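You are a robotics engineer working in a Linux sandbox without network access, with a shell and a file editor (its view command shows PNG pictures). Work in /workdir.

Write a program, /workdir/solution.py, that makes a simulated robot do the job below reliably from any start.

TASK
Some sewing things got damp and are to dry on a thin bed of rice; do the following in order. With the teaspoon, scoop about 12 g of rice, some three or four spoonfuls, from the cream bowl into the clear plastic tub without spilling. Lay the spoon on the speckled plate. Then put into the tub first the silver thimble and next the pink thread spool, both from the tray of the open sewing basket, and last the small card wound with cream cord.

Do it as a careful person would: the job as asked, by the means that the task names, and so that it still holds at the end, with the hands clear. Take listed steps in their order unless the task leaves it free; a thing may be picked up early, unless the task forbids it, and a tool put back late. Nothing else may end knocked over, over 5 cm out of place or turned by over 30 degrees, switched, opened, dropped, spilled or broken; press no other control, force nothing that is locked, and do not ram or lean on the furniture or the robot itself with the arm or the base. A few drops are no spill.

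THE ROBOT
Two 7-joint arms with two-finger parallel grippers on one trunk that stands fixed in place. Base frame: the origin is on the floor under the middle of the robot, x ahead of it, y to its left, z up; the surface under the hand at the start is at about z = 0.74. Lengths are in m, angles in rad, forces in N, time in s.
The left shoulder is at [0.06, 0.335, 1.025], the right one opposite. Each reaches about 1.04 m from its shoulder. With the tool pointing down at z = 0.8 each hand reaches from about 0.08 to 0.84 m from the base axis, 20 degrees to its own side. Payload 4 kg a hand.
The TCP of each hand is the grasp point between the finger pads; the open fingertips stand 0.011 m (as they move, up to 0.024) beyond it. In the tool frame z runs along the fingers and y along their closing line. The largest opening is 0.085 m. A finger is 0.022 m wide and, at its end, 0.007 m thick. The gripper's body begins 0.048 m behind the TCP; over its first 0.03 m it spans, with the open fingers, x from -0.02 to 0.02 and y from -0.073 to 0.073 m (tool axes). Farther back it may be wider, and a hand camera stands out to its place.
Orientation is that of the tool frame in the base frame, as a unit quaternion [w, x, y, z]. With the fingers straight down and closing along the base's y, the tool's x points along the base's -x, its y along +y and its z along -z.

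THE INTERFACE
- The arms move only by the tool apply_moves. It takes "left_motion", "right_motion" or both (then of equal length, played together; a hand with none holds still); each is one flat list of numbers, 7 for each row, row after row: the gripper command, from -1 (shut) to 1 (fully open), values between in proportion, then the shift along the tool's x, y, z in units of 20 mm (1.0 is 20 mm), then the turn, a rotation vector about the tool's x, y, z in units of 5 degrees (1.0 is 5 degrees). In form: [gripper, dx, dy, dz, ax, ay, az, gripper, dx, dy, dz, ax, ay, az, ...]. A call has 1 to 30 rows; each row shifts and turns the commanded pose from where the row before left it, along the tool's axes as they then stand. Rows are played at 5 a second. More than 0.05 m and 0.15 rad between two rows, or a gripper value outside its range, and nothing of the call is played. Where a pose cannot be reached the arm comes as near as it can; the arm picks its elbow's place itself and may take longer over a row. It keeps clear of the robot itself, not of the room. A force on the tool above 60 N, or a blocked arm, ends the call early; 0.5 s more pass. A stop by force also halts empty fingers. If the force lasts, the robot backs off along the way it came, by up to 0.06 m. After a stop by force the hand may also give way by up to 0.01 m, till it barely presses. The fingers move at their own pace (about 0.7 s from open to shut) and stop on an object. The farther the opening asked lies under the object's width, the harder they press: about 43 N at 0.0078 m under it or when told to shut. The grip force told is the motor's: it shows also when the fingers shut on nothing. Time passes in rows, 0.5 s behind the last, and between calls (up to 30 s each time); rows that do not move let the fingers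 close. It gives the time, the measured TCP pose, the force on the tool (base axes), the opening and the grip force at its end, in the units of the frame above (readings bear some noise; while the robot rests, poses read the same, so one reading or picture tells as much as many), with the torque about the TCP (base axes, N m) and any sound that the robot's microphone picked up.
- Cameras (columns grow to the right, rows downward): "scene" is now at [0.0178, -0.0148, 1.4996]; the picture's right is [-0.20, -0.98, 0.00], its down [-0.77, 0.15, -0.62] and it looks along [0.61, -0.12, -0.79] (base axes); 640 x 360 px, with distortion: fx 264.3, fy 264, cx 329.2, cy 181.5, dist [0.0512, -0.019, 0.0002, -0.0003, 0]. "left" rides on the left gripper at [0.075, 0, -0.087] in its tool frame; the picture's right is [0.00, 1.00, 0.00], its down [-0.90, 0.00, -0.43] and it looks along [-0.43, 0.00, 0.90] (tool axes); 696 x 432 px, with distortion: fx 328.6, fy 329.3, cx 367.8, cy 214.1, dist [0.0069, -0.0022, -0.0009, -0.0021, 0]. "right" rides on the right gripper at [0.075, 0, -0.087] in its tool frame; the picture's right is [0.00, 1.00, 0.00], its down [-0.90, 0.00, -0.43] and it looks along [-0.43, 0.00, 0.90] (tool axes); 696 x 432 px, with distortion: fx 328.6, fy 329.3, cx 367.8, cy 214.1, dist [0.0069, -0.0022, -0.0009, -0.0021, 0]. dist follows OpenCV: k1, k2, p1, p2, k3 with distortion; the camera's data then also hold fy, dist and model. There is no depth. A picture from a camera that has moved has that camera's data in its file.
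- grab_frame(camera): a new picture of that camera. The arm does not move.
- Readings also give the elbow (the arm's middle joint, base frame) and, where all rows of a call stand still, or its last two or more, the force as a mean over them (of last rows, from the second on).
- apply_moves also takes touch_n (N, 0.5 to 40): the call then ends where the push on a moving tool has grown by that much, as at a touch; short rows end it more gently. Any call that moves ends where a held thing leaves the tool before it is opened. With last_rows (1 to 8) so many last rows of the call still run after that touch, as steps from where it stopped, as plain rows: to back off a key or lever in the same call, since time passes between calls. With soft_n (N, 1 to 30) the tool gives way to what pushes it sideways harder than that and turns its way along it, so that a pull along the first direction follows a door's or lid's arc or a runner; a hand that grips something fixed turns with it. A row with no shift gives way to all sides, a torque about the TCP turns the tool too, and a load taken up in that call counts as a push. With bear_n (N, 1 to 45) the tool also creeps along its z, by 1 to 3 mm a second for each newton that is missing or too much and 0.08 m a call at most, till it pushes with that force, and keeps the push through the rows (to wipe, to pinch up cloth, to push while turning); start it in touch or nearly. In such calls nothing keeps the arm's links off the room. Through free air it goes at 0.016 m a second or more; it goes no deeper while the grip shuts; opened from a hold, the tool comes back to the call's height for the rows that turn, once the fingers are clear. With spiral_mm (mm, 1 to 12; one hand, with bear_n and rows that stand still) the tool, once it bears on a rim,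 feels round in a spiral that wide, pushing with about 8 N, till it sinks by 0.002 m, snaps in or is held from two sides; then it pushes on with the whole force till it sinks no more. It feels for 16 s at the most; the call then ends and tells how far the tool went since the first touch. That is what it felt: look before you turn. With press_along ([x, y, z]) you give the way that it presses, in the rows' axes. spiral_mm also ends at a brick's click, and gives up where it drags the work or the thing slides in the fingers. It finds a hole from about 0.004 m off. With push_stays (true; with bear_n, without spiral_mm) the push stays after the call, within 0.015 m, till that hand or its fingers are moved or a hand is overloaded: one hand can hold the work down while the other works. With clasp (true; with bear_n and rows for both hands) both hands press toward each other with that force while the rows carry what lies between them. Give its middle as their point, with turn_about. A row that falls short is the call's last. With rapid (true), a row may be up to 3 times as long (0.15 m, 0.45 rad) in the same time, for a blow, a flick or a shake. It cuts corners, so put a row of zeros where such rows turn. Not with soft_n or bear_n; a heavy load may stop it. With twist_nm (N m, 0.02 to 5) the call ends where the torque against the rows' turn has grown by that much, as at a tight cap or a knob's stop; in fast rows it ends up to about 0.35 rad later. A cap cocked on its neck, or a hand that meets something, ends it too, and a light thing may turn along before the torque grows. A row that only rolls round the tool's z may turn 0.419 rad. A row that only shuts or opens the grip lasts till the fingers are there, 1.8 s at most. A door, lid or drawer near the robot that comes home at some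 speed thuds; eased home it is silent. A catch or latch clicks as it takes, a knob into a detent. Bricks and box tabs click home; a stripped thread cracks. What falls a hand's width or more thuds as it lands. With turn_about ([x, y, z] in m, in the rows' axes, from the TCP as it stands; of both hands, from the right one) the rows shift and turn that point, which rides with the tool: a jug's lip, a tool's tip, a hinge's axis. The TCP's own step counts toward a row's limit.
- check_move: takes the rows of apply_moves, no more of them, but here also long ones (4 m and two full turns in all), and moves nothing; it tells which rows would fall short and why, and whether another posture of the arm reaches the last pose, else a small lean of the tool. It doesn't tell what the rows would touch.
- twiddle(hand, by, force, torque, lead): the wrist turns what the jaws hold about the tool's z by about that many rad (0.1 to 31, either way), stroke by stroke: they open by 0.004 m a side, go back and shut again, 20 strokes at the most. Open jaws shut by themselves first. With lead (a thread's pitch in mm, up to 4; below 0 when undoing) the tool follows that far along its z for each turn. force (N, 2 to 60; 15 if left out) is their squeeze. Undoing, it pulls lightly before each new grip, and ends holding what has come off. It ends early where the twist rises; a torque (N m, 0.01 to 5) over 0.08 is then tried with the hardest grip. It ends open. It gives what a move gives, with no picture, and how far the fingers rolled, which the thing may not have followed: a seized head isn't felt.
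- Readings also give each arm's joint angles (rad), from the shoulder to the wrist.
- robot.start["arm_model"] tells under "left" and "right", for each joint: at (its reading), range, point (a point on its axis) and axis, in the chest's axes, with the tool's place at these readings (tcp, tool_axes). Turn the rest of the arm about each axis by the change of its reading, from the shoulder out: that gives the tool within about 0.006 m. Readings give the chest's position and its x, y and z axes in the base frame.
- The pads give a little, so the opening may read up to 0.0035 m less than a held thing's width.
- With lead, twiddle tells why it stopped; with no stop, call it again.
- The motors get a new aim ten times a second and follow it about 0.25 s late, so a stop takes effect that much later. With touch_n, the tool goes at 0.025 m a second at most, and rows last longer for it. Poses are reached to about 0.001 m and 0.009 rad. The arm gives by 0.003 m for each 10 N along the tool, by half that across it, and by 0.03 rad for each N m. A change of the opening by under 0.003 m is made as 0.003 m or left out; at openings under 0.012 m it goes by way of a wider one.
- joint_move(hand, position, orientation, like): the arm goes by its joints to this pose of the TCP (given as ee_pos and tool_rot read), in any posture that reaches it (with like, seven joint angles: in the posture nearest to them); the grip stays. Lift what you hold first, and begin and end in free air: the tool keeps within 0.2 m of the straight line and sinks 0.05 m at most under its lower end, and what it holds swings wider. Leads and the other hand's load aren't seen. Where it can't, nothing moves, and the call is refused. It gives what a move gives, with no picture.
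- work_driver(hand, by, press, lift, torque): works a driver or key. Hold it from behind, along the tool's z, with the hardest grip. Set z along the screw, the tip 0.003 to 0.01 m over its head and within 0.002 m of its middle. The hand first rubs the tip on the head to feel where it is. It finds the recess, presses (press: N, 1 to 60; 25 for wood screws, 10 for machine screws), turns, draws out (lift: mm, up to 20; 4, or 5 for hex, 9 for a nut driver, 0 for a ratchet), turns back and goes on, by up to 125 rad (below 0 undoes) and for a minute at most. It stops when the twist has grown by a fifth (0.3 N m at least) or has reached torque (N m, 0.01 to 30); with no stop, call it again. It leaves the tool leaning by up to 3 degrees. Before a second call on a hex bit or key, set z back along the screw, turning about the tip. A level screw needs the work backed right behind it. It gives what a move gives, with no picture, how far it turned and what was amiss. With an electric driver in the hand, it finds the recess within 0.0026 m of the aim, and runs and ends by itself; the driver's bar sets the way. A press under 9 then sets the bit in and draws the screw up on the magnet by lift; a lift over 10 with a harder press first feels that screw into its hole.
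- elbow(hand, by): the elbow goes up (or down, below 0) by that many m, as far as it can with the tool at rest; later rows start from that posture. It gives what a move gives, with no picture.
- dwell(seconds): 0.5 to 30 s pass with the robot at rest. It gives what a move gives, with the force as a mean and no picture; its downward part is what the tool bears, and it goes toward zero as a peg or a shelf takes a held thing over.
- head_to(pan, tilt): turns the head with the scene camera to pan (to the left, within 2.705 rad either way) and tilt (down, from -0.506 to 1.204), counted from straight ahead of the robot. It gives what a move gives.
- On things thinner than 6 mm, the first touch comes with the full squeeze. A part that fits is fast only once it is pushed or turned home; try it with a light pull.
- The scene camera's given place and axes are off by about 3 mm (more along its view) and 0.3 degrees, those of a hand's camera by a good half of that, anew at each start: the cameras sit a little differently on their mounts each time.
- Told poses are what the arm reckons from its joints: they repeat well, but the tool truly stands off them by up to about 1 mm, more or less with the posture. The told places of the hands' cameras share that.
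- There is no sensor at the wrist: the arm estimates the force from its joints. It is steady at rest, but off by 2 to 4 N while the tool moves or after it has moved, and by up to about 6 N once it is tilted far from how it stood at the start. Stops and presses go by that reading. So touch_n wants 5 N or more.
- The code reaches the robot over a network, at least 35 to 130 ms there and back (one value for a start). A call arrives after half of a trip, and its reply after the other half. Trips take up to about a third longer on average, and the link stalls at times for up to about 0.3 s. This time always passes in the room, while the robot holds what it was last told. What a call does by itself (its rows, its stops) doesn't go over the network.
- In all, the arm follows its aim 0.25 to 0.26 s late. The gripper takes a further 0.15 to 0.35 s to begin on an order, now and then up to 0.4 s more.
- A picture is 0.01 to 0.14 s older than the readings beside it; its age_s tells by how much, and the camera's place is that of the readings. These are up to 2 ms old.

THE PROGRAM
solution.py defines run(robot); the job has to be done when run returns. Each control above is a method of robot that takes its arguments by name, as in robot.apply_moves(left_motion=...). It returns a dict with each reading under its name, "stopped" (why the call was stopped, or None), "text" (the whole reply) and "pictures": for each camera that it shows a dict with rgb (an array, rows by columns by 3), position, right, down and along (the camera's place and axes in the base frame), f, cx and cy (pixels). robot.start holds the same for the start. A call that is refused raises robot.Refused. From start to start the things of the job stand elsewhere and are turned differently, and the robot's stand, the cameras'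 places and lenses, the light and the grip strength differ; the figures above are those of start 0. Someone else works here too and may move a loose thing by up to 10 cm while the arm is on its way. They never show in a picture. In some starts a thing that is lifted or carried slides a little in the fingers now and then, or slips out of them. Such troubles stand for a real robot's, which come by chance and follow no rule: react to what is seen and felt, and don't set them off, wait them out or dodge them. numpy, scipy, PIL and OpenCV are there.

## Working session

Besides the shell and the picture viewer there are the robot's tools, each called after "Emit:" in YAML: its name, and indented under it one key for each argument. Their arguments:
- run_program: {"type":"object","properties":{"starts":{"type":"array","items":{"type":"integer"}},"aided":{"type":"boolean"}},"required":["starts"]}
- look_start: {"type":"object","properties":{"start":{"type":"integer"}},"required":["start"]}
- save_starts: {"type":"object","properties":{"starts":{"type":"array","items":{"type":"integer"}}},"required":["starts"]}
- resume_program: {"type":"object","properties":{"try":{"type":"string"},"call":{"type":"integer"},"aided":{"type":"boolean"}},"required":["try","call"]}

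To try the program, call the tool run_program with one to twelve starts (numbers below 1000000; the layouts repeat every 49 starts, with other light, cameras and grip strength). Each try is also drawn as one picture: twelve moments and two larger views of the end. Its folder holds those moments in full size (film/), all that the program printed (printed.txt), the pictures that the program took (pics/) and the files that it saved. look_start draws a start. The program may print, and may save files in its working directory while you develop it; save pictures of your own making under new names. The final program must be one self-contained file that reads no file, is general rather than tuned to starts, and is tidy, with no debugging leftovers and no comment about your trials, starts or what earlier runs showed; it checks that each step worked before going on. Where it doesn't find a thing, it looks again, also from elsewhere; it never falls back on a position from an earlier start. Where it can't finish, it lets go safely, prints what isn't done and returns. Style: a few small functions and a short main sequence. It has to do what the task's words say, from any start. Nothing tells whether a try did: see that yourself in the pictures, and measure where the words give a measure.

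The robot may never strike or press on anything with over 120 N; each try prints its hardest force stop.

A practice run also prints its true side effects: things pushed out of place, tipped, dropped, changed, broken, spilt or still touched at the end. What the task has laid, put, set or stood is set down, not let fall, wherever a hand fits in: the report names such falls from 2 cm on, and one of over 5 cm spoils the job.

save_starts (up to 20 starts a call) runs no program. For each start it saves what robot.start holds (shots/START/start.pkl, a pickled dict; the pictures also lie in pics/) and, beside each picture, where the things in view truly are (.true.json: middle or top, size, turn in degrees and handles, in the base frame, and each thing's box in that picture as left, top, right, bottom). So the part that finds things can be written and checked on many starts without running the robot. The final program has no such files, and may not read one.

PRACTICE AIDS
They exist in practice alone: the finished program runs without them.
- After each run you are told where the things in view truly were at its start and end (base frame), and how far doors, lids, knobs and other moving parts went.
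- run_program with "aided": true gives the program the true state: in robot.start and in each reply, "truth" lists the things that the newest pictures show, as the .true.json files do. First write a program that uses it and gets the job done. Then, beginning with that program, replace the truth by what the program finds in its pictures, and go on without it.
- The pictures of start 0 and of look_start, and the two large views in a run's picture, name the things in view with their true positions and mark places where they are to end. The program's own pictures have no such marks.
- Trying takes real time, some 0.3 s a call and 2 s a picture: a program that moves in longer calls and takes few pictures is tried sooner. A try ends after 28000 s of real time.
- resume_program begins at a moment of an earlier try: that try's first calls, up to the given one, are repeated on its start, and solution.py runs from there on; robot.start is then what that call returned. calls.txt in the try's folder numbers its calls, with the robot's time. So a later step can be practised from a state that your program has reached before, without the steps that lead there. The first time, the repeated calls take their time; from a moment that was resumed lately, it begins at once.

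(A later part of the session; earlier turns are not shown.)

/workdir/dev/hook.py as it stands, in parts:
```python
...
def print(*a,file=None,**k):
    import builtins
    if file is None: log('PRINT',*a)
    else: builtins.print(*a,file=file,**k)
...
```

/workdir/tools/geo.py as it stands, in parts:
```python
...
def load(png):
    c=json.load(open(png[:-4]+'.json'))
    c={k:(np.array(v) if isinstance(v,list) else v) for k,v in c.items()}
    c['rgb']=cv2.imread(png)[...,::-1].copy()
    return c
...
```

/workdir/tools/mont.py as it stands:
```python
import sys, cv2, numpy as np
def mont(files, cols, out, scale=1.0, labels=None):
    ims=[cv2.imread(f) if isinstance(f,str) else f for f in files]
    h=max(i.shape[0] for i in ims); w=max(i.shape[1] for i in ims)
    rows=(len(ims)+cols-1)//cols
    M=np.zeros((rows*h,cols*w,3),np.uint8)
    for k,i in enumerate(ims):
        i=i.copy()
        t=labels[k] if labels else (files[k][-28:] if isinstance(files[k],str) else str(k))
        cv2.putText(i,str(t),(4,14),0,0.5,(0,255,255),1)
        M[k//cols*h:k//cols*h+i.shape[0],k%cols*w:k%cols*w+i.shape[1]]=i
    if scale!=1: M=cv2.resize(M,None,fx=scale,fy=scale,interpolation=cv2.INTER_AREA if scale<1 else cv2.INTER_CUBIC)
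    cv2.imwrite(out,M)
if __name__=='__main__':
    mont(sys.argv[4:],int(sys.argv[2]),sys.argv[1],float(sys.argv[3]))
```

```bash
cd /workdir && cat dev/p5_arm.py dev/p6_steps.py
```

```text
# ---------------------------------------------------------------- an arm

class Arm:
    def __init__(self, robot, side, room):
        self.robot, self.side, self.room = robot, side, room
        self.command = 1.0
        self.held = self.grip = None        # name of the held thing, the hand's pose in that thing's frame
        self.note(robot.start)

    def note(self, reply):
        self.pose = frame(reply[self.side + "_ee_pos"])
        self.pose[:3, :3] = Rotation.from_quat(np.roll(reply[self.side + "_tool_rot"], -1)).as_matrix()
        self.opening = reply[self.side + "_finger_gap"]

    def look(self):
        return prepared(self.robot.grab_frame(camera=self.side)["pictures"][self.side], self.pose, self.opening)

    def rows(self, poses, step, turn):
        rows, last = [], self.pose
        for pose in poses:
            spin = turn_between(last, pose)
            count = int(max(gap_between(last, pose) / step, np.linalg.norm(spin) / turn)) + 1
            shift = (pose[:3, 3] - last[:3, 3]) / count
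            rows += [[self.command, *(shift @ blend(last, pose, k / count)[:3, :3] / 0.02), *np.degrees(spin / count) / 5]
                     for k in range(count)]
            last = pose
        return np.array(rows)

    def play(self, rows, **stops):
        """Whether the rows ran to their end."""
        for first in range(0, len(rows), 30):
            reply = self.robot.apply_moves(**{self.side + "_motion": rows[first:first + 30].ravel().tolist()}, **stops)
            self.note(reply)
            if self.held and self.opening < 0.003:
                self.room.places[self.held] = frame((*self.pose[:2, 3], TABLE))
                name, self.held = self.held, None
                raise Trouble(f"the {name} slipped out")
            if reply["stopped"]:
                return False
        return True

    def follow(self, poses, step=0.04, turn=0.13):
        if not self.play(self.rows(poses, step, turn)) or gap_between(self.pose, poses[-1]) > 0.008:
            raise Trouble(f"the {self.side} arm was held up")

    def feel(self, goal):
        """Moves towards goal until it touches something."""
        self.play(self.rows([goal], 0.004, 0.05), touch_n=6)

    def fingers(self, opening):
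        self.command, self.held = float(np.clip(opening / 0.0425 - 1, -1, 1)), None
        self.play(np.array([[self.command, 0, 0, 0, 0, 0, 0]]))

    def boxes(self):
        return hand_boxes(self.opening, apply(inverse(self.grip), BODIES[self.held]) if self.held else np.zeros((0, 3)))

    def in_reach(self, pose):
        """By the wrist's place, which also has to stay off the wall on the left."""
        wrist = apply(pose, (0, 0, -HAND_LENGTH))
        return 0.31 < np.linalg.norm(wrist - SHOULDERS[self.side]) < ARM_SPAN and wrist[1] < max(pose[1, 3], 0.36) + 0.003

    def sweep(self, a, b):
        """Poses from a to b, turning the way that the wrist allows."""
        first, last = [wrap(np.degrees(np.arctan2(p[0, 1], -p[1, 1])), LEAST_YAW[self.side]) for p in (a, b)]
        count = int(max(gap_between(a, b) / 0.036, abs(last - first) / 14)) + 1
        return [pinned(frame(yaw=first + part * (last - first)) @ blend(frame(yaw=-first) @ a, frame(yaw=-last) @ b, part),
                       (0, 0, 0), blend(a, b, part)[:3, 3]) for part in np.arange(1, count + 1) / count]

    def route(self, goal):
        """The lowest way to goal that is clear of everything."""
        boxes, cloud, ends = self.boxes(), self.room.cloud(self.held), (self.pose, goal)

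        def clear(poses):
            return all(map(self.in_reach, poses)) and all(clearance(pose, boxes, cloud) >= 0.025 for pose in poses)

        for height in np.arange(min(end[2, 3] for end in ends), 1.15, 0.025):
            a, b = [raised(end, max(height - end[2, 3], 0)) for end in ends]
            if min(clearance(end, boxes, cloud) for end in (a, b)) >= 0.025:
                straight = self.sweep(a, b)
                vias = (frame(detour) @ straight[len(straight) // 2] for detour in DETOURS)
                for way in itertools.chain([straight], (self.sweep(a, via) + self.sweep(via, b) for via in vias if clear([via]))):
                    if clear(way[2::4]) and clear(way):
                        return [a, *way, goal]
        return None

    def passes_check(self, poses):
        poses = [poses[k] for k in sorted(set(np.linspace(0, len(poses) - 1, 28).round().astype(int)))]
        return "every row is in reach" in self.robot.check_move(**{self.side + "_motion": self.rows(poses, 9, 9).ravel().tolist()})

    def ranked(self, options, ignored, enough, least):
        """The options that are in reach: those with enough clearance in their order, then the others by their clearance."""
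        boxes, cloud, tight = self.boxes(), self.room.cloud(self.held, ignored), []
        for option in options:
            if all(map(self.in_reach, option)):
                space = min(clearance(pose, boxes, cloud) for pose in option)
                if space >= enough:
                    yield option
                elif space >= least:
                    tight.append((space, option))
        yield from (option for _, option in sorted(tight, key=lambda pair: -pair[0]))

    def begin(self, options, ignored=None, enough=0.012, least=0.002, pace=1.0):
        """Goes to the start of the best option (a list of poses) that can be done, and returns that option."""
        for option in itertools.islice(self.ranked(options, ignored, enough, least), 12):
            way = self.route(option[0])
            if way and self.passes_check(way + option[1:]):
                self.follow(way, 0.04 * pace, 0.13 * pace)
                return option
        raise NoRoom(f"the {self.side} hand has no room")

    def go(self, goal):
        self.begin([[goal]])


# ---------------------------------------------------------------- looking for things

STATIONS = {"left": (360, [(0.42, 0.33), (0.5, 0.24), (0.62, 0.26), (0.76, 0.26)]),
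            "right": (90, [(0.38, -0.02), (0.6, -0.02), (0.6, -0.26), (0.38, -0.22), (0.42, -0.5)])}
RESTS = {"left": hand((0.6, 0.35, 1.09), 360, 15), "right": hand((0.55, -0.33, 1.02), 0, 15)}


def overhead(point, yaw):
    """The hand pose whose camera is at that point and looks straight down."""
    return pinned(hand((0, 0, 0), yaw, 25), LENS, point)


def yaws_near(yaw, step=15):
    return sorted(range(0, 360, step), key=lambda other: abs(wrap(other - yaw)))


def tour(arm, shift):
    """Pairs of pictures of the arm's side of the table."""
    yaw, stations = STATIONS[arm.side]
    pictures = []
    for station, side in itertools.product(stations, (-0.02, 0.02)):
        arm.go(overhead((*np.add(station, shift), 1.2), yaw) @ frame((0, side, 0)))
        pictures.append(arm.look())
    return pictures


def survey(left, right):
    """Finds all things of the job, from other places too if need be."""
    room = left.room
    for shift in ((0, 0), (0.04, -0.04), (-0.03, -0.02)):
        basket = tour(left, shift)
        left.go(RESTS["left"])
        table = tour(right, shift)
        for name in ("bowl", "tub", "plate", "spoon", "card", "glass"):
            room.find(name, table[::2], (0.55, -0.2, TABLE), 0.42)
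        if room.find("tray", basket[::2], (0.66, 0.3, TABLE + 0.07), 0.2):
            for name in ("thimble", "spool"):
                room.find(name, basket[2:], room.places["tray"][:3, 3], 0.125)
        room.take_in(basket + table)
        missing = set(SHAPES) - set(room.places) - {"glass"}
        if not missing:
            return
    raise Trouble("not found: " + ", ".join(sorted(missing)))


def look_for(arm, name):
    """Searches round the thing's last place, from ever higher up."""
    last, pictures = arm.room.places[name][:3, 3], []
    for offset, reach in (((-0.02, 0, 0.27), 0.11), ((0, -0.04, 0.32), 0.13), ((-0.04, 0.02, 0.4), 0.2), ((0, -0.06, 0.42), 0.3)):
        arm.begin([[overhead(last + offset, yaw)] for yaw in yaws_near(heading(arm.pose))], pace=0.5 if arm.held else 1)
        pictures.append(arm.look())
        if arm.room.find(name, pictures, last, reach):
            return
    raise Trouble(f"the {name} is not to be seen")


def approach(arm, name, options, **how):
    """Begins the best option (hand poses in the thing's frame), sees from there where the thing is, returns the poses."""
    places = arm.room.places
    for _ in range(4):
        before = places[name]
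        option = arm.begin([[before @ pose for pose in option] for option in options], **how)
        if arm.room.confirm(name, [arm.look()]):
            return [places[name] @ inverse(before) @ pose for pose in option]
        look_for(arm, name)
    raise Trouble(f"the {name} could not be made out from close by")


# ---------------------------------------------------------------- picking up and setting down

WIDTHS = {"spoon": 0.008, "thimble": 0.018, "spool": 0.029, "card": 0.06}
BITES = {"thimble": 0.01, "spool": 0.013, "card": 0.013}     # height of the fingertips over the thing's foot


def grasp(name, yaw, lean, along=0.0):
    """A hand pose in the thing's frame."""
    height = BITES.get(name, 0.011 * abs(np.sin(np.radians(lean))) + 0.0007)
    return frame(yaw=yaw) @ pinned(hand((0, 0, 0), 0, lean), (0, 0, tip_depth(WIDTHS[name])), (along, 0, height))


def pick(arm, name, grasps, **how):
    arm.fingers(WIDTHS[name] + 0.014)
    options = [[raised(pose, 0.05), raised(pose, 0.02), pose] for pose in grasps]
    above, near, goal = approach(arm, name, options, ignored=name, **how)
    arm.follow([near])
    arm.feel(goal)
    if gap_between(arm.pose, goal) < 0.004:
        arm.fingers(0)
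    if abs(arm.opening - WIDTHS[name]) > 0.004:
        arm.fingers(WIDTHS[name] + 0.014)
        arm.follow([above])
        raise Trouble(f"the {name} was missed")
    arm.held, arm.grip = name, inverse(arm.room.places[name]) @ arm.pose
    if name != "spoon":
        arm.grip = frame(yaw=-heading(arm.grip)) @ arm.grip
    arm.follow([above], step=0.015)


def landing(arm, place, height=0.06):
    return [raised(place @ arm.grip, rise) for rise in (height, 0.025, 0)]


def set_down(arm, poses, press=0.004):
    """Lowers the held thing until it touches, lets go and draws back."""
    above, near, goal = poses
    arm.follow([near], step=0.015)
    arm.feel(raised(goal, -press))
    if arm.pose[2, 3] > goal[2, 3] + 0.015:
        arm.follow([above], step=0.015)
        raise Trouble(f"something is in the way of the {arm.held}")
    arm.room.places[arm.held] = goal @ inverse(arm.grip)
    arm.fingers(arm.opening + 0.007)
    arm.follow([raised(goal, 0.03)], step=0.01)
    arm.follow([above])


def put_on_table(arm, near, yaws, size=0.04):
    spots = arm.room.free_spots(size, near, arm.held)
    set_down(arm, arm.begin([landing(arm, frame(spot, yaw), 0.04) for spot in spots for yaw in yaws], enough=0.025))


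# ---------------------------------------------------------------- the rice

TIP = (0.07, 0.0, 0.011)
# The spoon's tip through the bowl: ahead of the bowl's middle, over the table, and how steeply it points down.
STROKE = [(0.03, 0.1, 0), (-0.03, 0.09, 58), (-0.03, 0.04, 60), (-0.025, 0.025, 58), (-0.015, 0.015, 52), (0, 0.014, 44),
          (0.02, 0.015, 38), (0.035, 0.019, 31.5), (0.045, 0.026, 26.5), (0.053, 0.036, 21), (0.056, 0.05, 14.5),
          (0.052, 0.07, 5), (0.04, 0.085, 0)]


def spoon_at(arm, tip, turn):
    return pinned(turn, TIP, tip) @ arm.grip


def take_spoon(arm):
    """Takes the spoon by its handle from behind; where there is no room for that, it is first moved into the open."""
    from_behind = grasp("spoon", 0, 25, -0.02)
    try:
        pick(arm, "spoon", [from_behind], least=0.006)
    except NoRoom:
        pick(arm, "spoon", [grasp("spoon", yaw, lean, along * (1 if yaw == 0 else -1))
                            for along in (-0.015, 0.005, -0.035, -0.052) for lean in (10, 25, 0, -15, 35) for yaw in (0, 180)])
        put_on_table(arm, arm.pose[:3, 3], (-30, -60, 0, 30), size=0.08)
        pick(arm, "spoon", [from_behind], least=0.006)


def scoop(arm, heading_wanted):
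    options = [[frame(yaw=yaw) @ spoon_at(arm, (x, 0, z), frame(pitch=pitch)) for x, z, pitch in STROKE]
               for yaw in yaws_near(heading_wanted)]
    poses = approach(arm, "bowl", options, ignored="bowl")
    arm.follow(poses[1:3], step=0.02)
    level = poses[-1] @ inverse(arm.grip)
    shake = [level @ frame(pitch=pitch, roll=roll) @ arm.grip for pitch, roll in ((0, 7), (0, -7), (4, 0), (0, 0))]
    arm.follow(poses[3:] + shake, step=0.006, turn=0.05)


def tipping(arm, place, yaw, aside):
    """Hand poses in the tub's frame that tip the spoon out at that place, over its tip or somewhat aside of it."""
    tilts = ((0, 0.09), (10, 0.07), (25, 0.052), (45, 0.038), (68 + abs(aside) / 4, 0.033))
    return [spoon_at(arm, (*place, z), frame(yaw=yaw + aside, pitch=tilt) @ frame(yaw=-aside)) for tilt, z in tilts]


def pour(arm, place):
    yaws = yaws_near(heading(inverse(arm.room.places["tub"]) @ arm.pose))
    options = [tipping(arm, place, yaw, aside) for aside in (0, -25, 25, -45, 45) for yaw in yaws]
    poses = approach(arm, "tub", options, enough=0.007, pace=0.4)
    arm.follow(poses[1:], step=0.008, turn=0.07)
    arm.follow(poses[-2::-1])


def rice_in_tub(arm):
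    """Grams of rice, by how much of the tub's floor it covers."""
    above = arm.room.places["tub"][:3, 3] + (0, 0, 0.24)
    arm.begin([[pinned(frame(yaw=yaw, roll=roll) @ arm.grip, LENS, above)]
               for yaw in yaws_near(heading(arm.pose)) for roll in (25, -25)])
    arm.look()
    return 0


def fill_tub(arm):
    take_spoon(arm)
    for yaw, place in ((60, (0, -0.025)), (105, (0, 0.02)), (35, (0, -0.003))):
        scoop(arm, yaw)
        pour(arm, place)
        rice_in_tub(arm)


def lay_spoon(arm):
    if not arm.held:
        take_spoon(arm)
    options = [landing(arm, frame((0, 0, 0.008), yaw), 0.11) for yaw in yaws_near(heading(arm.pose))]
    set_down(arm, approach(arm, "plate", options, enough=0.01))
    arm.look()


# ---------------------------------------------------------------- the sewing things

SLOTS = {"thimble": (-0.018, 0.036), "spool": (0.021, 0.031), "card": (0.0, -0.016)}


def bring_over(left, name):
    """The right hand does not reach the tray, nor the left one the tub: the thing changes hands on the table."""
    pick(left, name, [grasp(name, yaw, lean) for lean in (0, 10, -10, 20, -20) for yaw in yaws_near(330)], enough=0.01)
    put_on_table(left, np.array([0.46, 0.08]), yaws_near(heading(left.pose), 30))
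    left.look()
    left.go(RESTS["left"])


def put_in_tub(left, right, name):
    room = right.room
    if room.places[name][2, 3] > TABLE + 0.03:
        right.go(RESTS["right"])
        bring_over(left, name)
    if name == "card":
        pick(right, name, [grasp(name, yaw, 20, -0.008) for yaw in sorted((0, 180), key=lambda yaw: abs(wrap(yaw + heading(room.places[name]))))])
    else:
        pick(right, name, [grasp(name, yaw, 20) for yaw in yaws_near(0)])
    poses = approach(right, "tub", [landing(right, frame((*SLOTS[name], 0.009)), 0.09)], ignored="tub", least=0)
    set_down(right, poses, press=0)
    right.look()


def run(robot):
    room = Room()
    left, right = Arm(robot, "left", room), Arm(robot, "right", room)
    survey(left, right)
    fill_tub(right)
    lay_spoon(right)
    for name in SLOTS:
        put_in_tub(left, right, name)
    right.go(RESTS["right"])
```

```bash
cd /workdir && cat dev/hook.py dev/load.py dev/fake.py dev/t13.py tools/ev.sh tools/build.sh tools/vp.py
```

```text
# ======== practice hook
import pickle, traceback, time as _time
NAMES={'bowl':'cereal bowl','tub':'notions tub','plate':'plate','glass':'drinking glass','spoon':'teaspoon','card':'card of piping cord','spool':'thread spool','thimble':'thimble','tray':'notions tray'}
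KNOWN={};COUNT=itertools.count();CLOCK=[0.0];LOG=open('log.txt','w')
def log(*a):
    print('%6.1f'%CLOCK[0],*a,file=LOG,flush=True)
def mm(v): return '('+' '.join('%.0f'%(1000*x) for x in v)+')'
OTHER=[]
def learn(truth):
    for t in truth or []:
        k=t['name']
        if k not in NAMES.values() and k not in('starch can','steam iron','elastic roll'): continue
        if k=='thread spool':
            if not OTHER or any(np.linalg.norm(np.array(t['centre'])-o)<0.015 for o in OTHER): continue
        old=KNOWN.get(k);KNOWN[k]=t
        held=[NAMES[a.held] for a in ARMS if a.held]
        if old and k not in held and (np.linalg.norm(np.array(t['centre'])-old['centre'])>0.003 or abs(old.get('tilt',0)-t.get('tilt',0))>5):
            log('MOVED',k,mm(old['centre']),'->',mm(t['centre']),'yaw',t.get('yaw'),'tilt',t.get('tilt'))
        if k in('cereal bowl','notions tub','drinking glass') and not OTHER:
            off=np.array(t['centre'])-{'cereal bowl':(.59,-.2,0),'notions tub':(.77,-.18,0),'drinking glass':(.405,-.178,0)}[k];off[2]=0
            OTHER[:]=[off+(.65,.275,.825),off+(.605,.362,.825)]
ARMS=[]
_init=Arm.__init__
def __init__(s,*a): ARMS.append(s);_init(s,*a)
Arm.__init__=__init__
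_note=Arm.note
def note(s,r):
    _note(s,r);CLOCK[0]=r['time']
    extra=[l[:90] for l in r['text'].split('\n') if l.startswith(('heard','stopped','the ')) ]
    log('  ',s.side[0],mm(s.pose[:3,3]),'yaw %.0f'%heading(s.pose),'gap',s.opening,'elb',mm(r[s.side+'_elbow']),'q',np.round(r[s.side+'_joint angles'],1).tolist(),extra or '')
Arm.note=note
import sys as _sys
def look(s):
    r=s.robot.grab_frame(camera=s.side);pic=r['pictures'][s.side];learn(r.get('truth'))
    f=_sys._getframe(1);tag=f.f_code.co_name.replace('<listcomp>','l')+'_'+str(f.f_locals.get('name',''));n=next(COUNT)
    pickle.dump(dict(pic=pic,truth=r.get('truth'),known=dict(KNOWN),pose=s.pose,opening=s.opening,tag=tag,places=dict(s.room.places),held=s.held,grip=s.grip),open('v%02d_%s.pkl'%(n,tag),'wb'))
    t=KNOWN.get(NAMES.get(s.held))
    if t:
        S=s.pose@inverse(s.grip);want=apply(S,(0,0,{'spoon':.007,'thimble':.0105,'spool':.015,'card':.015}[s.held]))
        log('INHAND',n,s.held,'off',mm((t['centre']-want)@S[:3,:3]),'tilt',t.get('tilt'),'vs %.0f'%np.degrees(np.arccos(min(1,S[2,2]))))
    return prepared(pic,s.pose,s.opening)
Arm.look=look
def err(room,name):
    t=KNOWN.get(NAMES[name])
    if not t or name not in room.places: return ''
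    p=room.places[name];per=SHAPES[name]['period']
    return mm(p[:2,3]-t['centre'][:2])+(' %.0f'%((heading(p)-t['yaw']+(90 if name in('tub','tray') else 0)+per/2)%per-per/2) if per else '')
_confirm,_find=Room.confirm,Room.find
def confirm(s,name,pictures):
    fit=refine(pictures,SHAPES[name],s.places[name],.008)[0];ok=_confirm(s,name,pictures);log('CONFIRM',name,ok,'%.2f'%fit,err(s,name));return ok
def find(s,name,pictures,*a):
    t=_time.process_time();ok=_find(s,name,pictures,*a);log('FIND',name,ok,'%.2f'%quality(pictures,SHAPES[name],s.places[name]) if ok else '',err(s,name),'cpu %.0f'%(_time.process_time()-t));return ok
Room.confirm,Room.find=confirm,find
_check=Arm.passes_check
def passes_check(s,p):
    ok=_check(s,p)
    if not ok: log('CHECKFAIL',mm(p[-1][:3,3]),'%.0f'%heading(p[-1]))
    return ok
Arm.passes_check=passes_check
def traced(name):
    f=globals()[name]
    def g(*a,**k):
        log('>>',name,*[x for x in a if isinstance(x,(str,int))])
        try: r=f(*a,**k)
        except Trouble as e: log('TROUBLE',name,e);raise
        if isinstance(r,(float,bool)): log('<<',name,r)
        return r
    globals()[name]=g
for _n in ('survey','look_for','pick','set_down','scoop','pour','rice_in_tub','lay_spoon','put_in_tub'): traced(_n)
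def print(*a,file=None,**k):
    import builtins
    if file is None: log('PRINT',*a)
    else: builtins.print(*a,file=file,**k)
_run=run
def run(robot):
    learn(robot.start.get('truth'));learn(robot.start.get('truth'))
    try: _run(robot);log('END')
    except Exception as e:
        log('EXC',traceback.format_exc()[-500:])
        for a in ARMS:
            if a.command<0:
                try:
                    a.held=None;a.look();a.fingers(.085);a.follow(a.sweep(a.pose,overhead((*a.pose[:2,3],1.15),heading(a.pose))));a.look()
                except Exception as e: log('EXC2',e)
import sys,pickle,glob,time,os
sys.path.insert(0,'/workdir/tools')
from mont import mont
for _p in sorted(glob.glob('/workdir/dev/p[0-9]_*.py')):
    exec(compile(open(_p).read(),_p,'exec'))
np.set_printoptions(precision=4,suppress=True,linewidth=170)
NAMES={'bowl':'cereal bowl','tub':'notions tub','plate':'plate','glass':'drinking glass','spoon':'teaspoon','card':'card of piping cord','spool':'thread spool','thimble':'thimble'}
def V(f):
    d=pickle.load(open(f,'rb'))
    p={k:(np.array(v) if isinstance(v,list) else v) for k,v in d['pic'].items()}
    p=prepared(p,d['pose'],d['opening']);p.update(known=d.get('known'),truth=d.get('truth'),pose=d['pose'],file=f,tag=d['tag'],opening=d['opening'])
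    return p
def Vs(pat): return [V(f) for f in sorted(glob.glob(pat))]
def overlay(p,sh,pose,zoom=None):
    im=p['rgb'][...,::-1].astype(np.uint8).copy()
    uv=project(p,apply(pose,sh['marks'][sh['marks'][:,6]==0,:3]))
    if zoom:
        c=uv.mean(0);r=max(np.abs(uv-c).max()*1.5,20);s=zoom/2/r
        im=cv2.warpAffine(im,np.float32([[s,0,zoom/2-c[0]*s],[0,s,zoom/2-c[1]*s]]),(zoom,zoom),flags=cv2.INTER_CUBIC)
        uv=(uv-c)*s+zoom/2
    for u,v in uv[::2]:
        cv2.circle(im,(int(round(u)),int(round(v))),1 if zoom else 0,(0,255,0),-1)
    return im
exec(open('dev/load.py').read())
import json
if not os.path.exists('dev/clut.pkl'):
    pickle.dump(clutter(Vs('runs/011_start6/v*.pkl')),open('dev/clut.pkl','wb'))
CL=pickle.load(open('dev/clut.pkl','rb'))
def truth(k):
    T={}
    for c in ('scene','left','right'):
        for t in json.load(open(f'shots/{k}/pics/000_{c}.true.json'))['things']: T[t['name']]=t
    return T
class Fake:
    def __init__(s,k):
        s.start=pickle.load(open(f'shots/{k}/start.pkl','rb'));s.r=dict(s.start);s.t=0;s.calls=0;s.pics=0;s.log=[];s.width=.008
    def apply_moves(s,touch_n=None,**m):
        (key,rows),=m.items();side=key[:-7];s.calls+=1
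        P=frame(s.r[side+'_ee_pos']);P[:3,:3]=Rotation.from_quat(np.roll(s.r[side+'_tool_rot'],-1)).as_matrix()
        for row in np.reshape(rows,(-1,7)):
            assert np.linalg.norm(row[1:4])*.02<=.05 and np.radians(np.linalg.norm(row[4:])*5)<=.15
            D=frame(row[1:4]*.02);D[:3,:3]=Rotation.from_rotvec(np.radians(row[4:]*5)).as_matrix();P=P@D;s.t+=.2
        s.t+=.6
        s.r[side+'_ee_pos']=P[:3,3];s.r[side+'_tool_rot']=np.roll(Rotation.from_matrix(P[:3,:3]).as_quat(),1)
        s.r[side+'_finger_gap']=(row[0]+1)*.0425 if row[0]>-1 else s.width
        return dict(s.r,stopped=None)
    def check_move(s,**m): s.calls+=1;return {'every row is in reach':1}
def setup(k):
    rb=Fake(k);T=truth(k);room=Room()
    g=next(np.array(T[n]['centre'])-c for n,c in (('cereal bowl',(.59,-.2,0)),('drinking glass',(.405,-.178,0)),('notions tub',(.77,-.18,0))) if n in T);off=np.array([g[0],g[1],0])
    for n,c in dict(bowl=(.59,-.2,TABLE),tub=(.77,-.18,TABLE),glass=(.405,-.178,TABLE),tray=(.69,.319,.81),thimble=(.725,.375,.81),spool=(.785,.35,.81)).items(): room.places[n]=frame(off+c)
    for n in ('plate','spoon','card'):
        t=T.get(NAMES[n]) or dict(centre=(.4,-.45),yaw=0)
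        if NAMES[n] not in T: print('no',n)
        room.places[n]=frame((*t['centre'][:2],TABLE),0 if n=='plate' else t['yaw'])
    c=CL[CL[:,1]>.06]+off+(.05,0,0)
    globals()['clutter']=lambda p:c
    room.take_in([])
    return rb,room
Room.confirm=lambda s,n,p:True
def _look(s): s.robot.pics+=1
Arm.look=_look
def _spots(self,size,near,ignored):
    spots=lattice(frame((0.52,-0.03,TABLE)),14,.02).reshape(-1,3)
    off=self.places['bowl'][:3,3]-(.59,-.2,TABLE)
    q=spots-off
    spots=spots[(q[:,0]>.23+size)&(q[:,1]<.2-np.clip(q[:,0]-.4,0,.2)*.7-size)]
    space = KDTree(self.cloud(ignored)[:, :2]).query(spots[:, :2])[0]
    merit = np.minimum(space, size + 0.07) - 0.2 * np.linalg.norm(spots[:, :2] - near[:2], axis=1)
    return spots[np.argsort(-merit)][:8]
Room.free_spots=_spots
_pick=pick
def pick(arm,name,grasps,**how):
    arm.robot.width=WIDTHS[name];_pick(arm,name,grasps,**how)
    arm.robot.log.append('%s%s y%d l%d'%(arm.side[0],name[:3],heading(arm.pose),np.degrees(np.arcsin(arm.pose[2,0]))))
_route=Arm.route
def route(s,goal):
    w=_route(s,goal)
    if w and s.held: s.robot.log.append('^%d'%(100*(max(p[2,3] for p in w)-TABLE)))
    return w
Arm.route=route
_begin=Arm.begin
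def begin(s,options,**k):
    o=_begin(s,options,**k)
    if len(o)==5:
        S=o[0]@inverse(s.grip);E=o[-1]@inverse(s.grip)
        s.robot.log.append('pour(%d,%d)'%(heading(S),np.degrees(np.arcsin(-E[2,1]))))
    return o
Arm.begin=begin
for k in eval(sys.argv[1]) if len(sys.argv)>1 else []:
    rb,room=setup(k);t=time.time()
    globals()['survey']=lambda l,r:(l.follow([RESTS['left']]),r.follow([overhead((.42,-.5,1.2),90)]))
    Room_=Room;globals()['Room']=lambda:room
    try: run(rb)
    except Trouble as e: rb.log.append('!!! '+str(e))
    globals()['Room']=Room_
    print(k,np.round(room.places['bowl'][:2,3],2),'%ds %dc %dp cpu%d'%(rb.t,rb.calls,rb.pics,time.time()-t),' '.join(rb.log),flush=True)
exec(open('dev/load.py').read())
def slid_spoon(picture, place, cell=0.0005):
    """The pose of the held spoon, which may have slid and tilted away from place."""
    outline = marks(SPOON_OUTLINE, edge=1)[::2]
    field = edge_field([dict(picture, free=np.ones_like(picture["free"]))], lattice(place, 240, cell), FAINT)
    eye, wanted = apply(inverse(place), picture["position"]), turned_marks(outline, 0, cell)[1]
    shifts = np.mgrid[-20:21, -3:4:0.75, -6:7:1.5].reshape(3, -1).T / 1000
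    best = []
    for pitch in np.arange(-15, 16, 1.5):
        tilt = pinned(frame(pitch=pitch), (-0.02, 0, 0.007), (-0.02, 0, 0.007))
        rays = apply(tilt, outline[:, :3]) + shifts[:, None] - eye
        rows, columns = np.round((eye[:2] - rays[..., :2] * eye[2] / rays[..., 2:]) / cell).astype(int).clip(-240, 240).T + 240
        fits = (wanted[2] @ field[2, rows, columns] + wanted[3] @ field[3, rows, columns]) / len(outline)
        fits -= PRIOR * np.abs(shifts[:, 2]) + 0.001 * abs(pitch)
        best.append((fits.max(), frame(shifts[fits.argmax()]) @ tilt))
    fit, move = max(best, key=lambda pair: pair[0])
    return fit, place @ move
FAINT=float(sys.argv[1]);PRIOR=float(sys.argv[2]);ims=[]
for run in ('012_start17','012_start1'):
    grip=None
    for f in sorted(glob.glob(f'runs/{run}/v*.pkl')):
        d=pickle.load(open(f,'rb'))
        if d['held']!='spoon': continue
        p=V(f)
        if grip is None: grip=grasp('spoon',0,25,-.02)
        t=time.time();fit,S=slid_spoon(p,p['pose']@inverse(grip))
        tr=d['known']['teaspoon']
        e=(tr['centre']-apply(S,(0,0,.007)))@S[:3,:3]
        S0=p['pose']@inverse(grasp('spoon',0,25,-.02));M=inverse(S0)@S
        print(f[-24:-4].rjust(22),'%.2f'%fit,'err',np.round(e*1000),'tilt %.0f true %d'%(np.degrees(np.arccos(min(1,S[2,2]))),tr['tilt']),'move',np.round(apply(M,(-.02,0,.007))*1000-(-20,0,7),1),'%.1fs'%(time.time()-t))
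        if 'bowl' in f: grip=inverse(S)@p['pose']
# events of a run, without the plain moves
grep -vE "^ *[0-9.]+    [lr] .*\] $" $1/log.txt | sed -E 's/ elb .* q \[[^]]*\]//; s/: the force on the tool.*//' | cut -c1-${2:-150}
cd /workdir; cat dev/p[0-9]_*.py "$@" > solution.py; python -m py_compile solution.py && wc -l solution.py
import sys,pickle,glob,cv2
sys.path.insert(0,'/workdir/tools')
from mont import mont
out,cols,scale=sys.argv[1],int(sys.argv[2]),float(sys.argv[3])
fs=sys.argv[4:]
mont([pickle.load(open(f,'rb'))['pic']['rgb'][...,::-1].copy() for f in fs],cols,out,scale,[f[-30:] for f in fs])
```

View /workdir/start0/pics/000_scene.png

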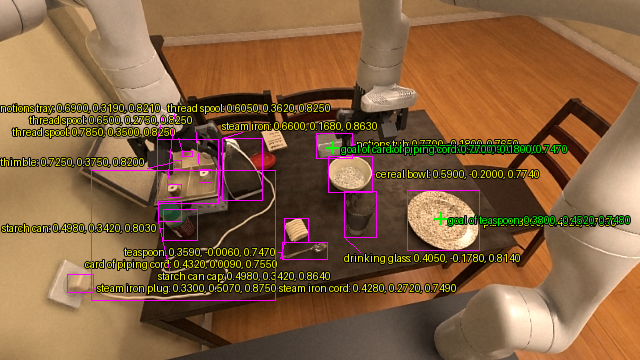

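```bash
cd /workdir && sh tools/ev.sh runs/012_start17 130; ls runs/012_start17 runs; cat dev/t10.py
```

```text
   0.0 >> survey
  42.1 FIND bowl True 0.98 (3 -2) cpu 0
  42.1 FIND tub True 0.44 (2 -1) -0 cpu 1
  42.1 FIND plate True 0.97 (2 -1) cpu 0
  42.1 FIND spoon True 0.60 (2 -1) 0 cpu 5
  42.1 FIND card True 0.54 (4 -1) 1 cpu 2
  42.1 FIND glass True 0.37 (1 -0) cpu 1
  42.1 FIND tray True 0.67 (2 -1) 0 cpu 5
  42.1 FIND thimble True 0.23 (2 0) cpu 0
  42.1 FIND spool True 0.97 (2 -1) cpu 0
  42.1 >> pick spoon
  70.0 CONFIRM spoon True 0.60 (-1 -3) 0
  75.5 >> scoop 60
  79.8 INHAND 19 spoon off (3 1 0) tilt 1 vs 0
  79.8 CONFIRM bowl True 0.97 (2 -2)
  92.3 >> pour
  96.2 INHAND 20 spoon off (3 -0 0) tilt 2 vs 0
  96.2 CONFIRM tub True 0.93 (1 -3) -0
 103.9 >> rice_in_tub
 106.2 INHAND 21 spoon off (3 0 0) tilt 23 vs 25
 106.2 >> scoop 105
 108.7 INHAND 22 spoon off (4 -0 -0) tilt 2 vs 0
 108.7 CONFIRM bowl True 0.92 (2 -2)
 121.2 >> pour
 133.3 INHAND 23 spoon off (1 1 -0) tilt 2 vs 0
 133.3 CONFIRM tub True 0.93 (-2 -3) -0
 141.4 >> rice_in_tub
 143.7 INHAND 24 spoon off (1 1 -1) tilt 27 vs 25
 143.7 >> scoop 35
 148.8 INHAND 25 spoon off (3 1 -0) tilt 2 vs 0
 148.8 CONFIRM bowl True 0.98 (2 -3)
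 162.4 >> pour
 167.6 INHAND 26 spoon off (3 0 -1) tilt 3 vs 0
 167.6 CONFIRM tub True 0.91 (1 -2) -0
 175.3 >> rice_in_tub
 177.7 INHAND 27 spoon off (4 0 -0) tilt 22 vs 25
 177.7 >> lay_spoon
 181.9 INHAND 28 spoon off (3 -1 -0) tilt 2 vs 0
 181.9 CONFIRM plate True 0.82 (2 -1)
 181.9 >> set_down
 186.2    r (548 -588 775) yaw 90 gap 0.008 ['stopped in row 8 (right hand)
 189.9 MOVED teaspoon (549 -555 865) -> (549 -555 754) yaw 89.0 tilt 3
 189.9 >> put_in_tub thimble
 194.7 >> pick thimble
 200.3 CONFIRM thimble True 0.41 (2 2)
 211.9 >> set_down
 215.3    l (479 62 773) yaw 90 gap 0.0168 ['stopped in row 8 (left hand)
 219.0 MOVED thimble (775 375 820) -> (479 68 750) yaw 105.0 tilt 0
 224.9 >> pick thimble
 230.3 CONFIRM thimble True 0.41 (3 -1)
 241.0 INHAND 33 thimble off (-0 1 -0) tilt 0 vs 0
 241.0 CONFIRM tub True 0.89 (-0 -5) -0
 241.0 >> set_down
 248.0 MOVED thimble (802 -146 848) -> (800 -145 756) yaw 13.0 tilt 12
 248.0 >> put_in_tub spool
 251.1 >> pick spool
 255.3 CONFIRM spool True 0.96 (2 -0)
 265.9 >> set_down
 269.3    l (471 72 772) yaw 0 gap 0.0288 ['stopped in row 8 (left hand)
 272.6 MOVED thread spool (835 350 825) -> (478 70 755) yaw 90.0 tilt 0
 276.2 >> pick spool
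 281.4 CONFIRM spool True 0.98 (0 -3)
 290.5 INHAND 38 spool off (0 1 0) tilt 0 vs 0
 290.5 CONFIRM tub True 0.95 (-0 -5) -0
 290.5 >> set_down
 297.5 MOVED thread spool (841 -154 854) -> (844 -151 761) yaw 90.0 tilt 2
 297.5 >> put_in_tub card
 297.5 >> pick card
 307.2 CONFIRM card True 0.73 (-0 1) 2
 321.9 INHAND 41 card off (1 1 -0) tilt 0 vs 0
 321.9 CONFIRM tub True 0.46 (-0 -3) -2
 321.9 >> set_down
 328.9 MOVED notions tub (820 -180 765) -> (819 -185 765) yaw 91.0 tilt 0
 328.9 MOVED thimble (800 -145 756) -> (799 -149 756) yaw 15.0 tilt 11
 328.9 MOVED thread spool (844 -150 761) -> (843 -155 761) yaw 89.0 tilt 2
 328.9 MOVED card of piping cord (821 -199 853) -> (819 -204 764) yaw -2.0 tilt 7
 331.8 END
runs:
004_start0
005_start0
006_start0
007_start0
008_start4
009_start1
009_start2
010_start10
010_start11
010_start12
010_start13
010_start14
010_start3
010_start32
010_start5
010_start6
010_start7
010_start8
010_start9
011_start15
011_start16
011_start6
011_start8
012_start1
012_start17
012_start18
012_start20

runs/012_start17:
calls.txt
film
film.png
log.txt
pics
printed.txt
solution.py
v00_tour_.pkl
v01_tour_.pkl
v02_tour_.pkl
v03_tour_.pkl
v04_tour_.pkl
v05_tour_.pkl
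v06_tour_.pkl
v07_tour_.pkl
v08_tour_.pkl
v09_tour_.pkl
v10_tour_.pkl
v11_tour_.pkl
v12_tour_.pkl
v13_tour_.pkl
v14_tour_.pkl
v15_tour_.pkl
v16_tour_.pkl
v17_tour_.pkl
v18_approach_spoon.pkl
v19_approach_bowl.pkl
v20_approach_tub.pkl
v21_rice_in_tub_.pkl
v22_approach_bowl.pkl
v23_approach_tub.pkl
v24_rice_in_tub_.pkl
v25_approach_bowl.pkl
v26_approach_tub.pkl
v27_rice_in_tub_.pkl
v28_approach_plate.pkl
v29_lay_spoon_.pkl
v30_approach_thimble.pkl
v31_bring_over_thimble.pkl
v32_approach_thimble.pkl
v33_approach_tub.pkl
v34_put_in_tub_thimble.pkl
v35_approach_spool.pkl
v36_bring_over_spool.pkl
v37_approach_spool.pkl
v38_approach_tub.pkl
v39_put_in_tub_spool.pkl
v40_approach_card.pkl
v41_approach_tub.pkl
v42_put_in_tub_card.pkl
exec(open('dev/load.py').read())
D={}
def add(kind,ps,c,g,r): D.setdefault(kind,[]).append((ps,np.array(c),g,r))
def crop(p): return p
for run in sorted(glob.glob('runs/010_*')):
    ps=Vs(f'{run}/v1[123]*');c=np.array(ps[-1]['known']['thimble']['centre']);c[2]=.81
    add('close3',ps,c,c+(-.035,-.056,0),.125)
    add('close1',ps[2:],c,c+(-.02,-.03,0),.09)
for run in sorted(glob.glob('runs/011_*'))+['runs/012_start1','runs/012_start17','runs/012_start20']:
    ps=Vs(f'{run}/v0[2-5]*') if '011' in run else Vs(f'{run}/v0[4-7]*')
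    c=np.array(V(glob.glob(f'{run}/v15*')[0])['known']['thimble']['centre']);c[2]=.81
    add('survey',ps,c,c+(-.035,-.056,0),.125)
for f in glob.glob('runs/012_*/v*thimble.pkl')+glob.glob('runs/009_*/v*thimble_right.pkl')+glob.glob('runs/009_*/v*_laid.pkl'):
    p=V(f);c=np.array(p['known']['thimble']['centre'])
    if abs(c[2]-.75)<.002 and np.linalg.norm(c[:2]-p['pose'][:2,3])<.08: add('table',[p],(*c[:2],.74),np.array((*c[:2],.74)),.09)
def test(label,sh):
    s=label
    for kind,ds in D.items():
        T=[];F=[];E=[]
        for ps,c,g,r in ds:
            f=search(ps,sh,frame(g),r,6)
            d=[np.linalg.norm(q[:2,3]-c[:2]) for _,q in f]
            T.append(max([q for (q,_),e in zip(f,d) if e<.005],default=0));F.append(max([q for (q,_),e in zip(f,d) if e>.012],default=0))
        T,F=np.array(T),np.array(F)
        s+=' | %s T %.2f %.2f F %.2f %.2f m %+.2f'%(kind,T.min(),np.median(T),np.median(F),F.max(),(T-F).min())
    print(s,flush=True)
def th(cell,faint,top=1,base=.5,calm=.5,dark=0,out=0):
    parts=[marks(ring(0.0062, 0.021), edge=top), marks(ring(0.0094, 0.0), edge=base), marks(ring(0.0025, 0.021), calm=calm)]
    if dark: parts.append(marks(ring(0.014,0),light=-dark))
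    if out: parts.append(marks(ring(0.021,0),calm=out))
    return shape(cell,faint,0,0,*parts)
for a in eval(sys.argv[1]): test(str(a),th(*a))
```

```bash
cd /workdir && grep -il "left the\|slip" runs/*/printed.txt runs/*/log.txt runs/*/calls.txt 2>/dev/null; grep -ih "left the\|slip" runs/*/printed.txt runs/*/log.txt runs/*/calls.txt 2>/dev/null | cut -c1-260 | head; sh tools/ev.sh runs/012_start1 130 | grep -E "INHAND|>>" | head -30; sed -n 1,8p runs/012_start17/calls.txt | cut -c1-150; python - <<'E'
import pickle
d=pickle.load(open('runs/012_start17/v27_rice_in_tub_.pkl','rb'))
for t in d['truth']: print(t)
E
```

```text
runs/009_start2/printed.txt
   37.1 right [ 0.4958 -0.1798  0.9505] gap 0.0 22.2 q [0.138, 0.469, -0.286, 1.59, 0.141, 1.107, 0.478] elb [0.2481, -0.3101, 1.4008] ['heard: thud', 'stopped in row 11 (right hand): the held thing left the tool; the commanded pose is now the measured one']
   0.0 >> survey
 155.8 >> pick spoon
 186.1 >> scoop 60
 191.0 INHAND 55 spoon off (-2 0 -2) tilt 4 vs 0
 203.3 >> pour
 213.5 INHAND 56 spoon off (-10 1 -5) tilt 12 vs 0
 221.1 >> rice_in_tub
 223.5 INHAND 57 spoon off (-11 1 -5) tilt 30 vs 25
 223.5 >> scoop 105
 229.0 INHAND 58 spoon off (-14 1 -5) tilt 14 vs 0
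 241.3 >> pour
 254.3 INHAND 59 spoon off (-14 1 -4) tilt 10 vs 0
 262.0 >> rice_in_tub
 264.2 INHAND 60 spoon off (-15 1 -4) tilt 29 vs 25
 264.2 >> scoop 35
 268.5 INHAND 61 spoon off (-18 1 -4) tilt 12 vs 0
 281.0 >> pour
 289.0 INHAND 62 spoon off (-19 1 -3) tilt 9 vs 0
 296.6 >> rice_in_tub
 298.8 INHAND 63 spoon off (-26 0 -2) tilt 30 vs 25
 298.8 >> lay_spoon
 302.5 INHAND 64 spoon off (-26 1 -3) tilt 13 vs 0
 302.5 >> set_down
 309.6 >> put_in_tub thimble
 312.7 >> pick thimble
 329.9 >> set_down
 341.2 >> pick thimble
 355.3 INHAND 69 thimble off (1 -0 0) tilt 1 vs 0
 355.3 >> set_down
 362.3 >> put_in_tub spool
1 0.1 s check_move
2 6.3 s apply_moves
3 6.3 s grab_frame
4 6.4 s check_move
5 7.8 s apply_moves
6 7.9 s grab_frame
7 7.9 s check_move
8 9.7 s apply_moves
{'name': 'teaspoon', 'centre': [0.875, -0.194, 0.86], 'size': [0.14, 0.029, 0.014], 'yaw': 75.0, 'tilt': 22, 'foot_top_z': [0.848, 0.872], 'handles': [[0.87, -0.213, 0.86]]}
{'name': 'cereal bowl', 'centre': [0.64, -0.2, 0.774], 'size': [0.15, 0.148, 0.068], 'yaw': 90.0, 'tilt': 0, 'foot_top_z': [0.74, 0.808]}
{'name': 'notions tub', 'centre': [0.82, -0.18, 0.765], 'size': [0.13, 0.09, 0.05], 'yaw': 90.0, 'tilt': 0, 'foot_top_z': [0.74, 0.79]}
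{'name': 'plate', 'centre': [0.546, -0.557, 0.753], 'size': [0.216, 0.216, 0.026], 'yaw': 167.0, 'tilt': 0, 'foot_top_z': [0.74, 0.766]}
{'name': 'thimble', 'centre': [0.775, 0.375, 0.82], 'size': [0.019, 0.019, 0.021], 'yaw': 90.0, 'tilt': 0, 'foot_top_z': [0.81, 0.831]}
{'name': 'thread spool', 'centre': [0.835, 0.35, 0.825], 'size': [0.029, 0.028, 0.03], 'yaw': 90.0, 'tilt': 0, 'foot_top_z': [0.81, 0.84]}
{'name': 'card of piping cord', 'centre': [0.567, -0.062, 0.755], 'size': [0.07, 0.06, 0.03], 'yaw': -142.0, 'tilt': 0, 'foot_top_z': [0.74, 0.77]}
{'name': 'starch can cap', 'centre': [0.548, 0.342, 0.864], 'size': [0.045, 0.045, 0.034], 'yaw': 100.0, 'tilt': 0, 'foot_top_z': [0.847, 0.881]}
{'name': 'sewing basket lid', 'centre': [0.74, 0.461, 0.914], 'handles': [[0.74, 0.481, 1.014]], 'moves': 'turns', 'axis': [-1.0, 0.0, 0.0], 'pivot': [0.74, 0.414, 0.829], 'now': 108.0, 'shut_open': [0.0, 108.0]}
{'name': 'thread spool', 'centre': [0.655, 0.362, 0.825], 'size': [0.029, 0.028, 0.03], 'yaw': 90.0, 'tilt': 0, 'foot_top_z': [0.81, 0.84]}
{'name': 'thread spool', 'centre': [0.7, 0.275, 0.825], 'size': [0.029, 0.028, 0.03], 'yaw': 90.0, 'tilt': 0, 'foot_top_z': [0.81, 0.84]}
{'name': 'starch can', 'centre': [0.548, 0.342, 0.803], 'size': [0.052, 0.052, 0.126], 'yaw': 100.0, 'tilt': 0, 'foot_top_z': [0.74, 0.866]}
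{'name': 'to-do note', 'centre': [0.924, 0.05, 0.749], 'corners': [[0.857, 0.073, 0.748], [0.872, 0.002, 0.748], [0.991, 0.027, 0.748], [0.976, 0.099, 0.748]], 'top_z': 0.75, 'own_corners': [[0.991, 0.027, 0.748], [0.976, 0.099, 0.748], [0.857, 0.073, 0.748], [0.872, 0.002, 0.748]], 'lies_open': 1.0}
{'name': 'notions tray', 'centre': [0.74, 0.319, 0.821], 'size': [0.166, 0.248, 0.03], 'yaw': 90.0, 'tilt': 0, 'foot_top_z': [0.806, 0.836]}
{'name': 'note pad', 'centre': [0.924, 0.05, 0.744], 'size': [0.075, 0.125, 0.008], 'yaw': 102.0, 'tilt': 0, 'foot_top_z': [0.74, 0.748]}
{'name': 'steam iron', 'centre': [0.71, 0.169, 0.863], 'size': [0.246, 0.109, 0.128], 'yaw': -81.0, 'tilt': 90, 'foot_top_z': [0.74, 0.986]}
```

```bash
cd /workdir && python tools/vp.py view/s.png 3 0.7 runs/012_start17/v2[147]_*.pkl runs/012_start1/v*rice_in*.pkl
```

```text
(no output)
```

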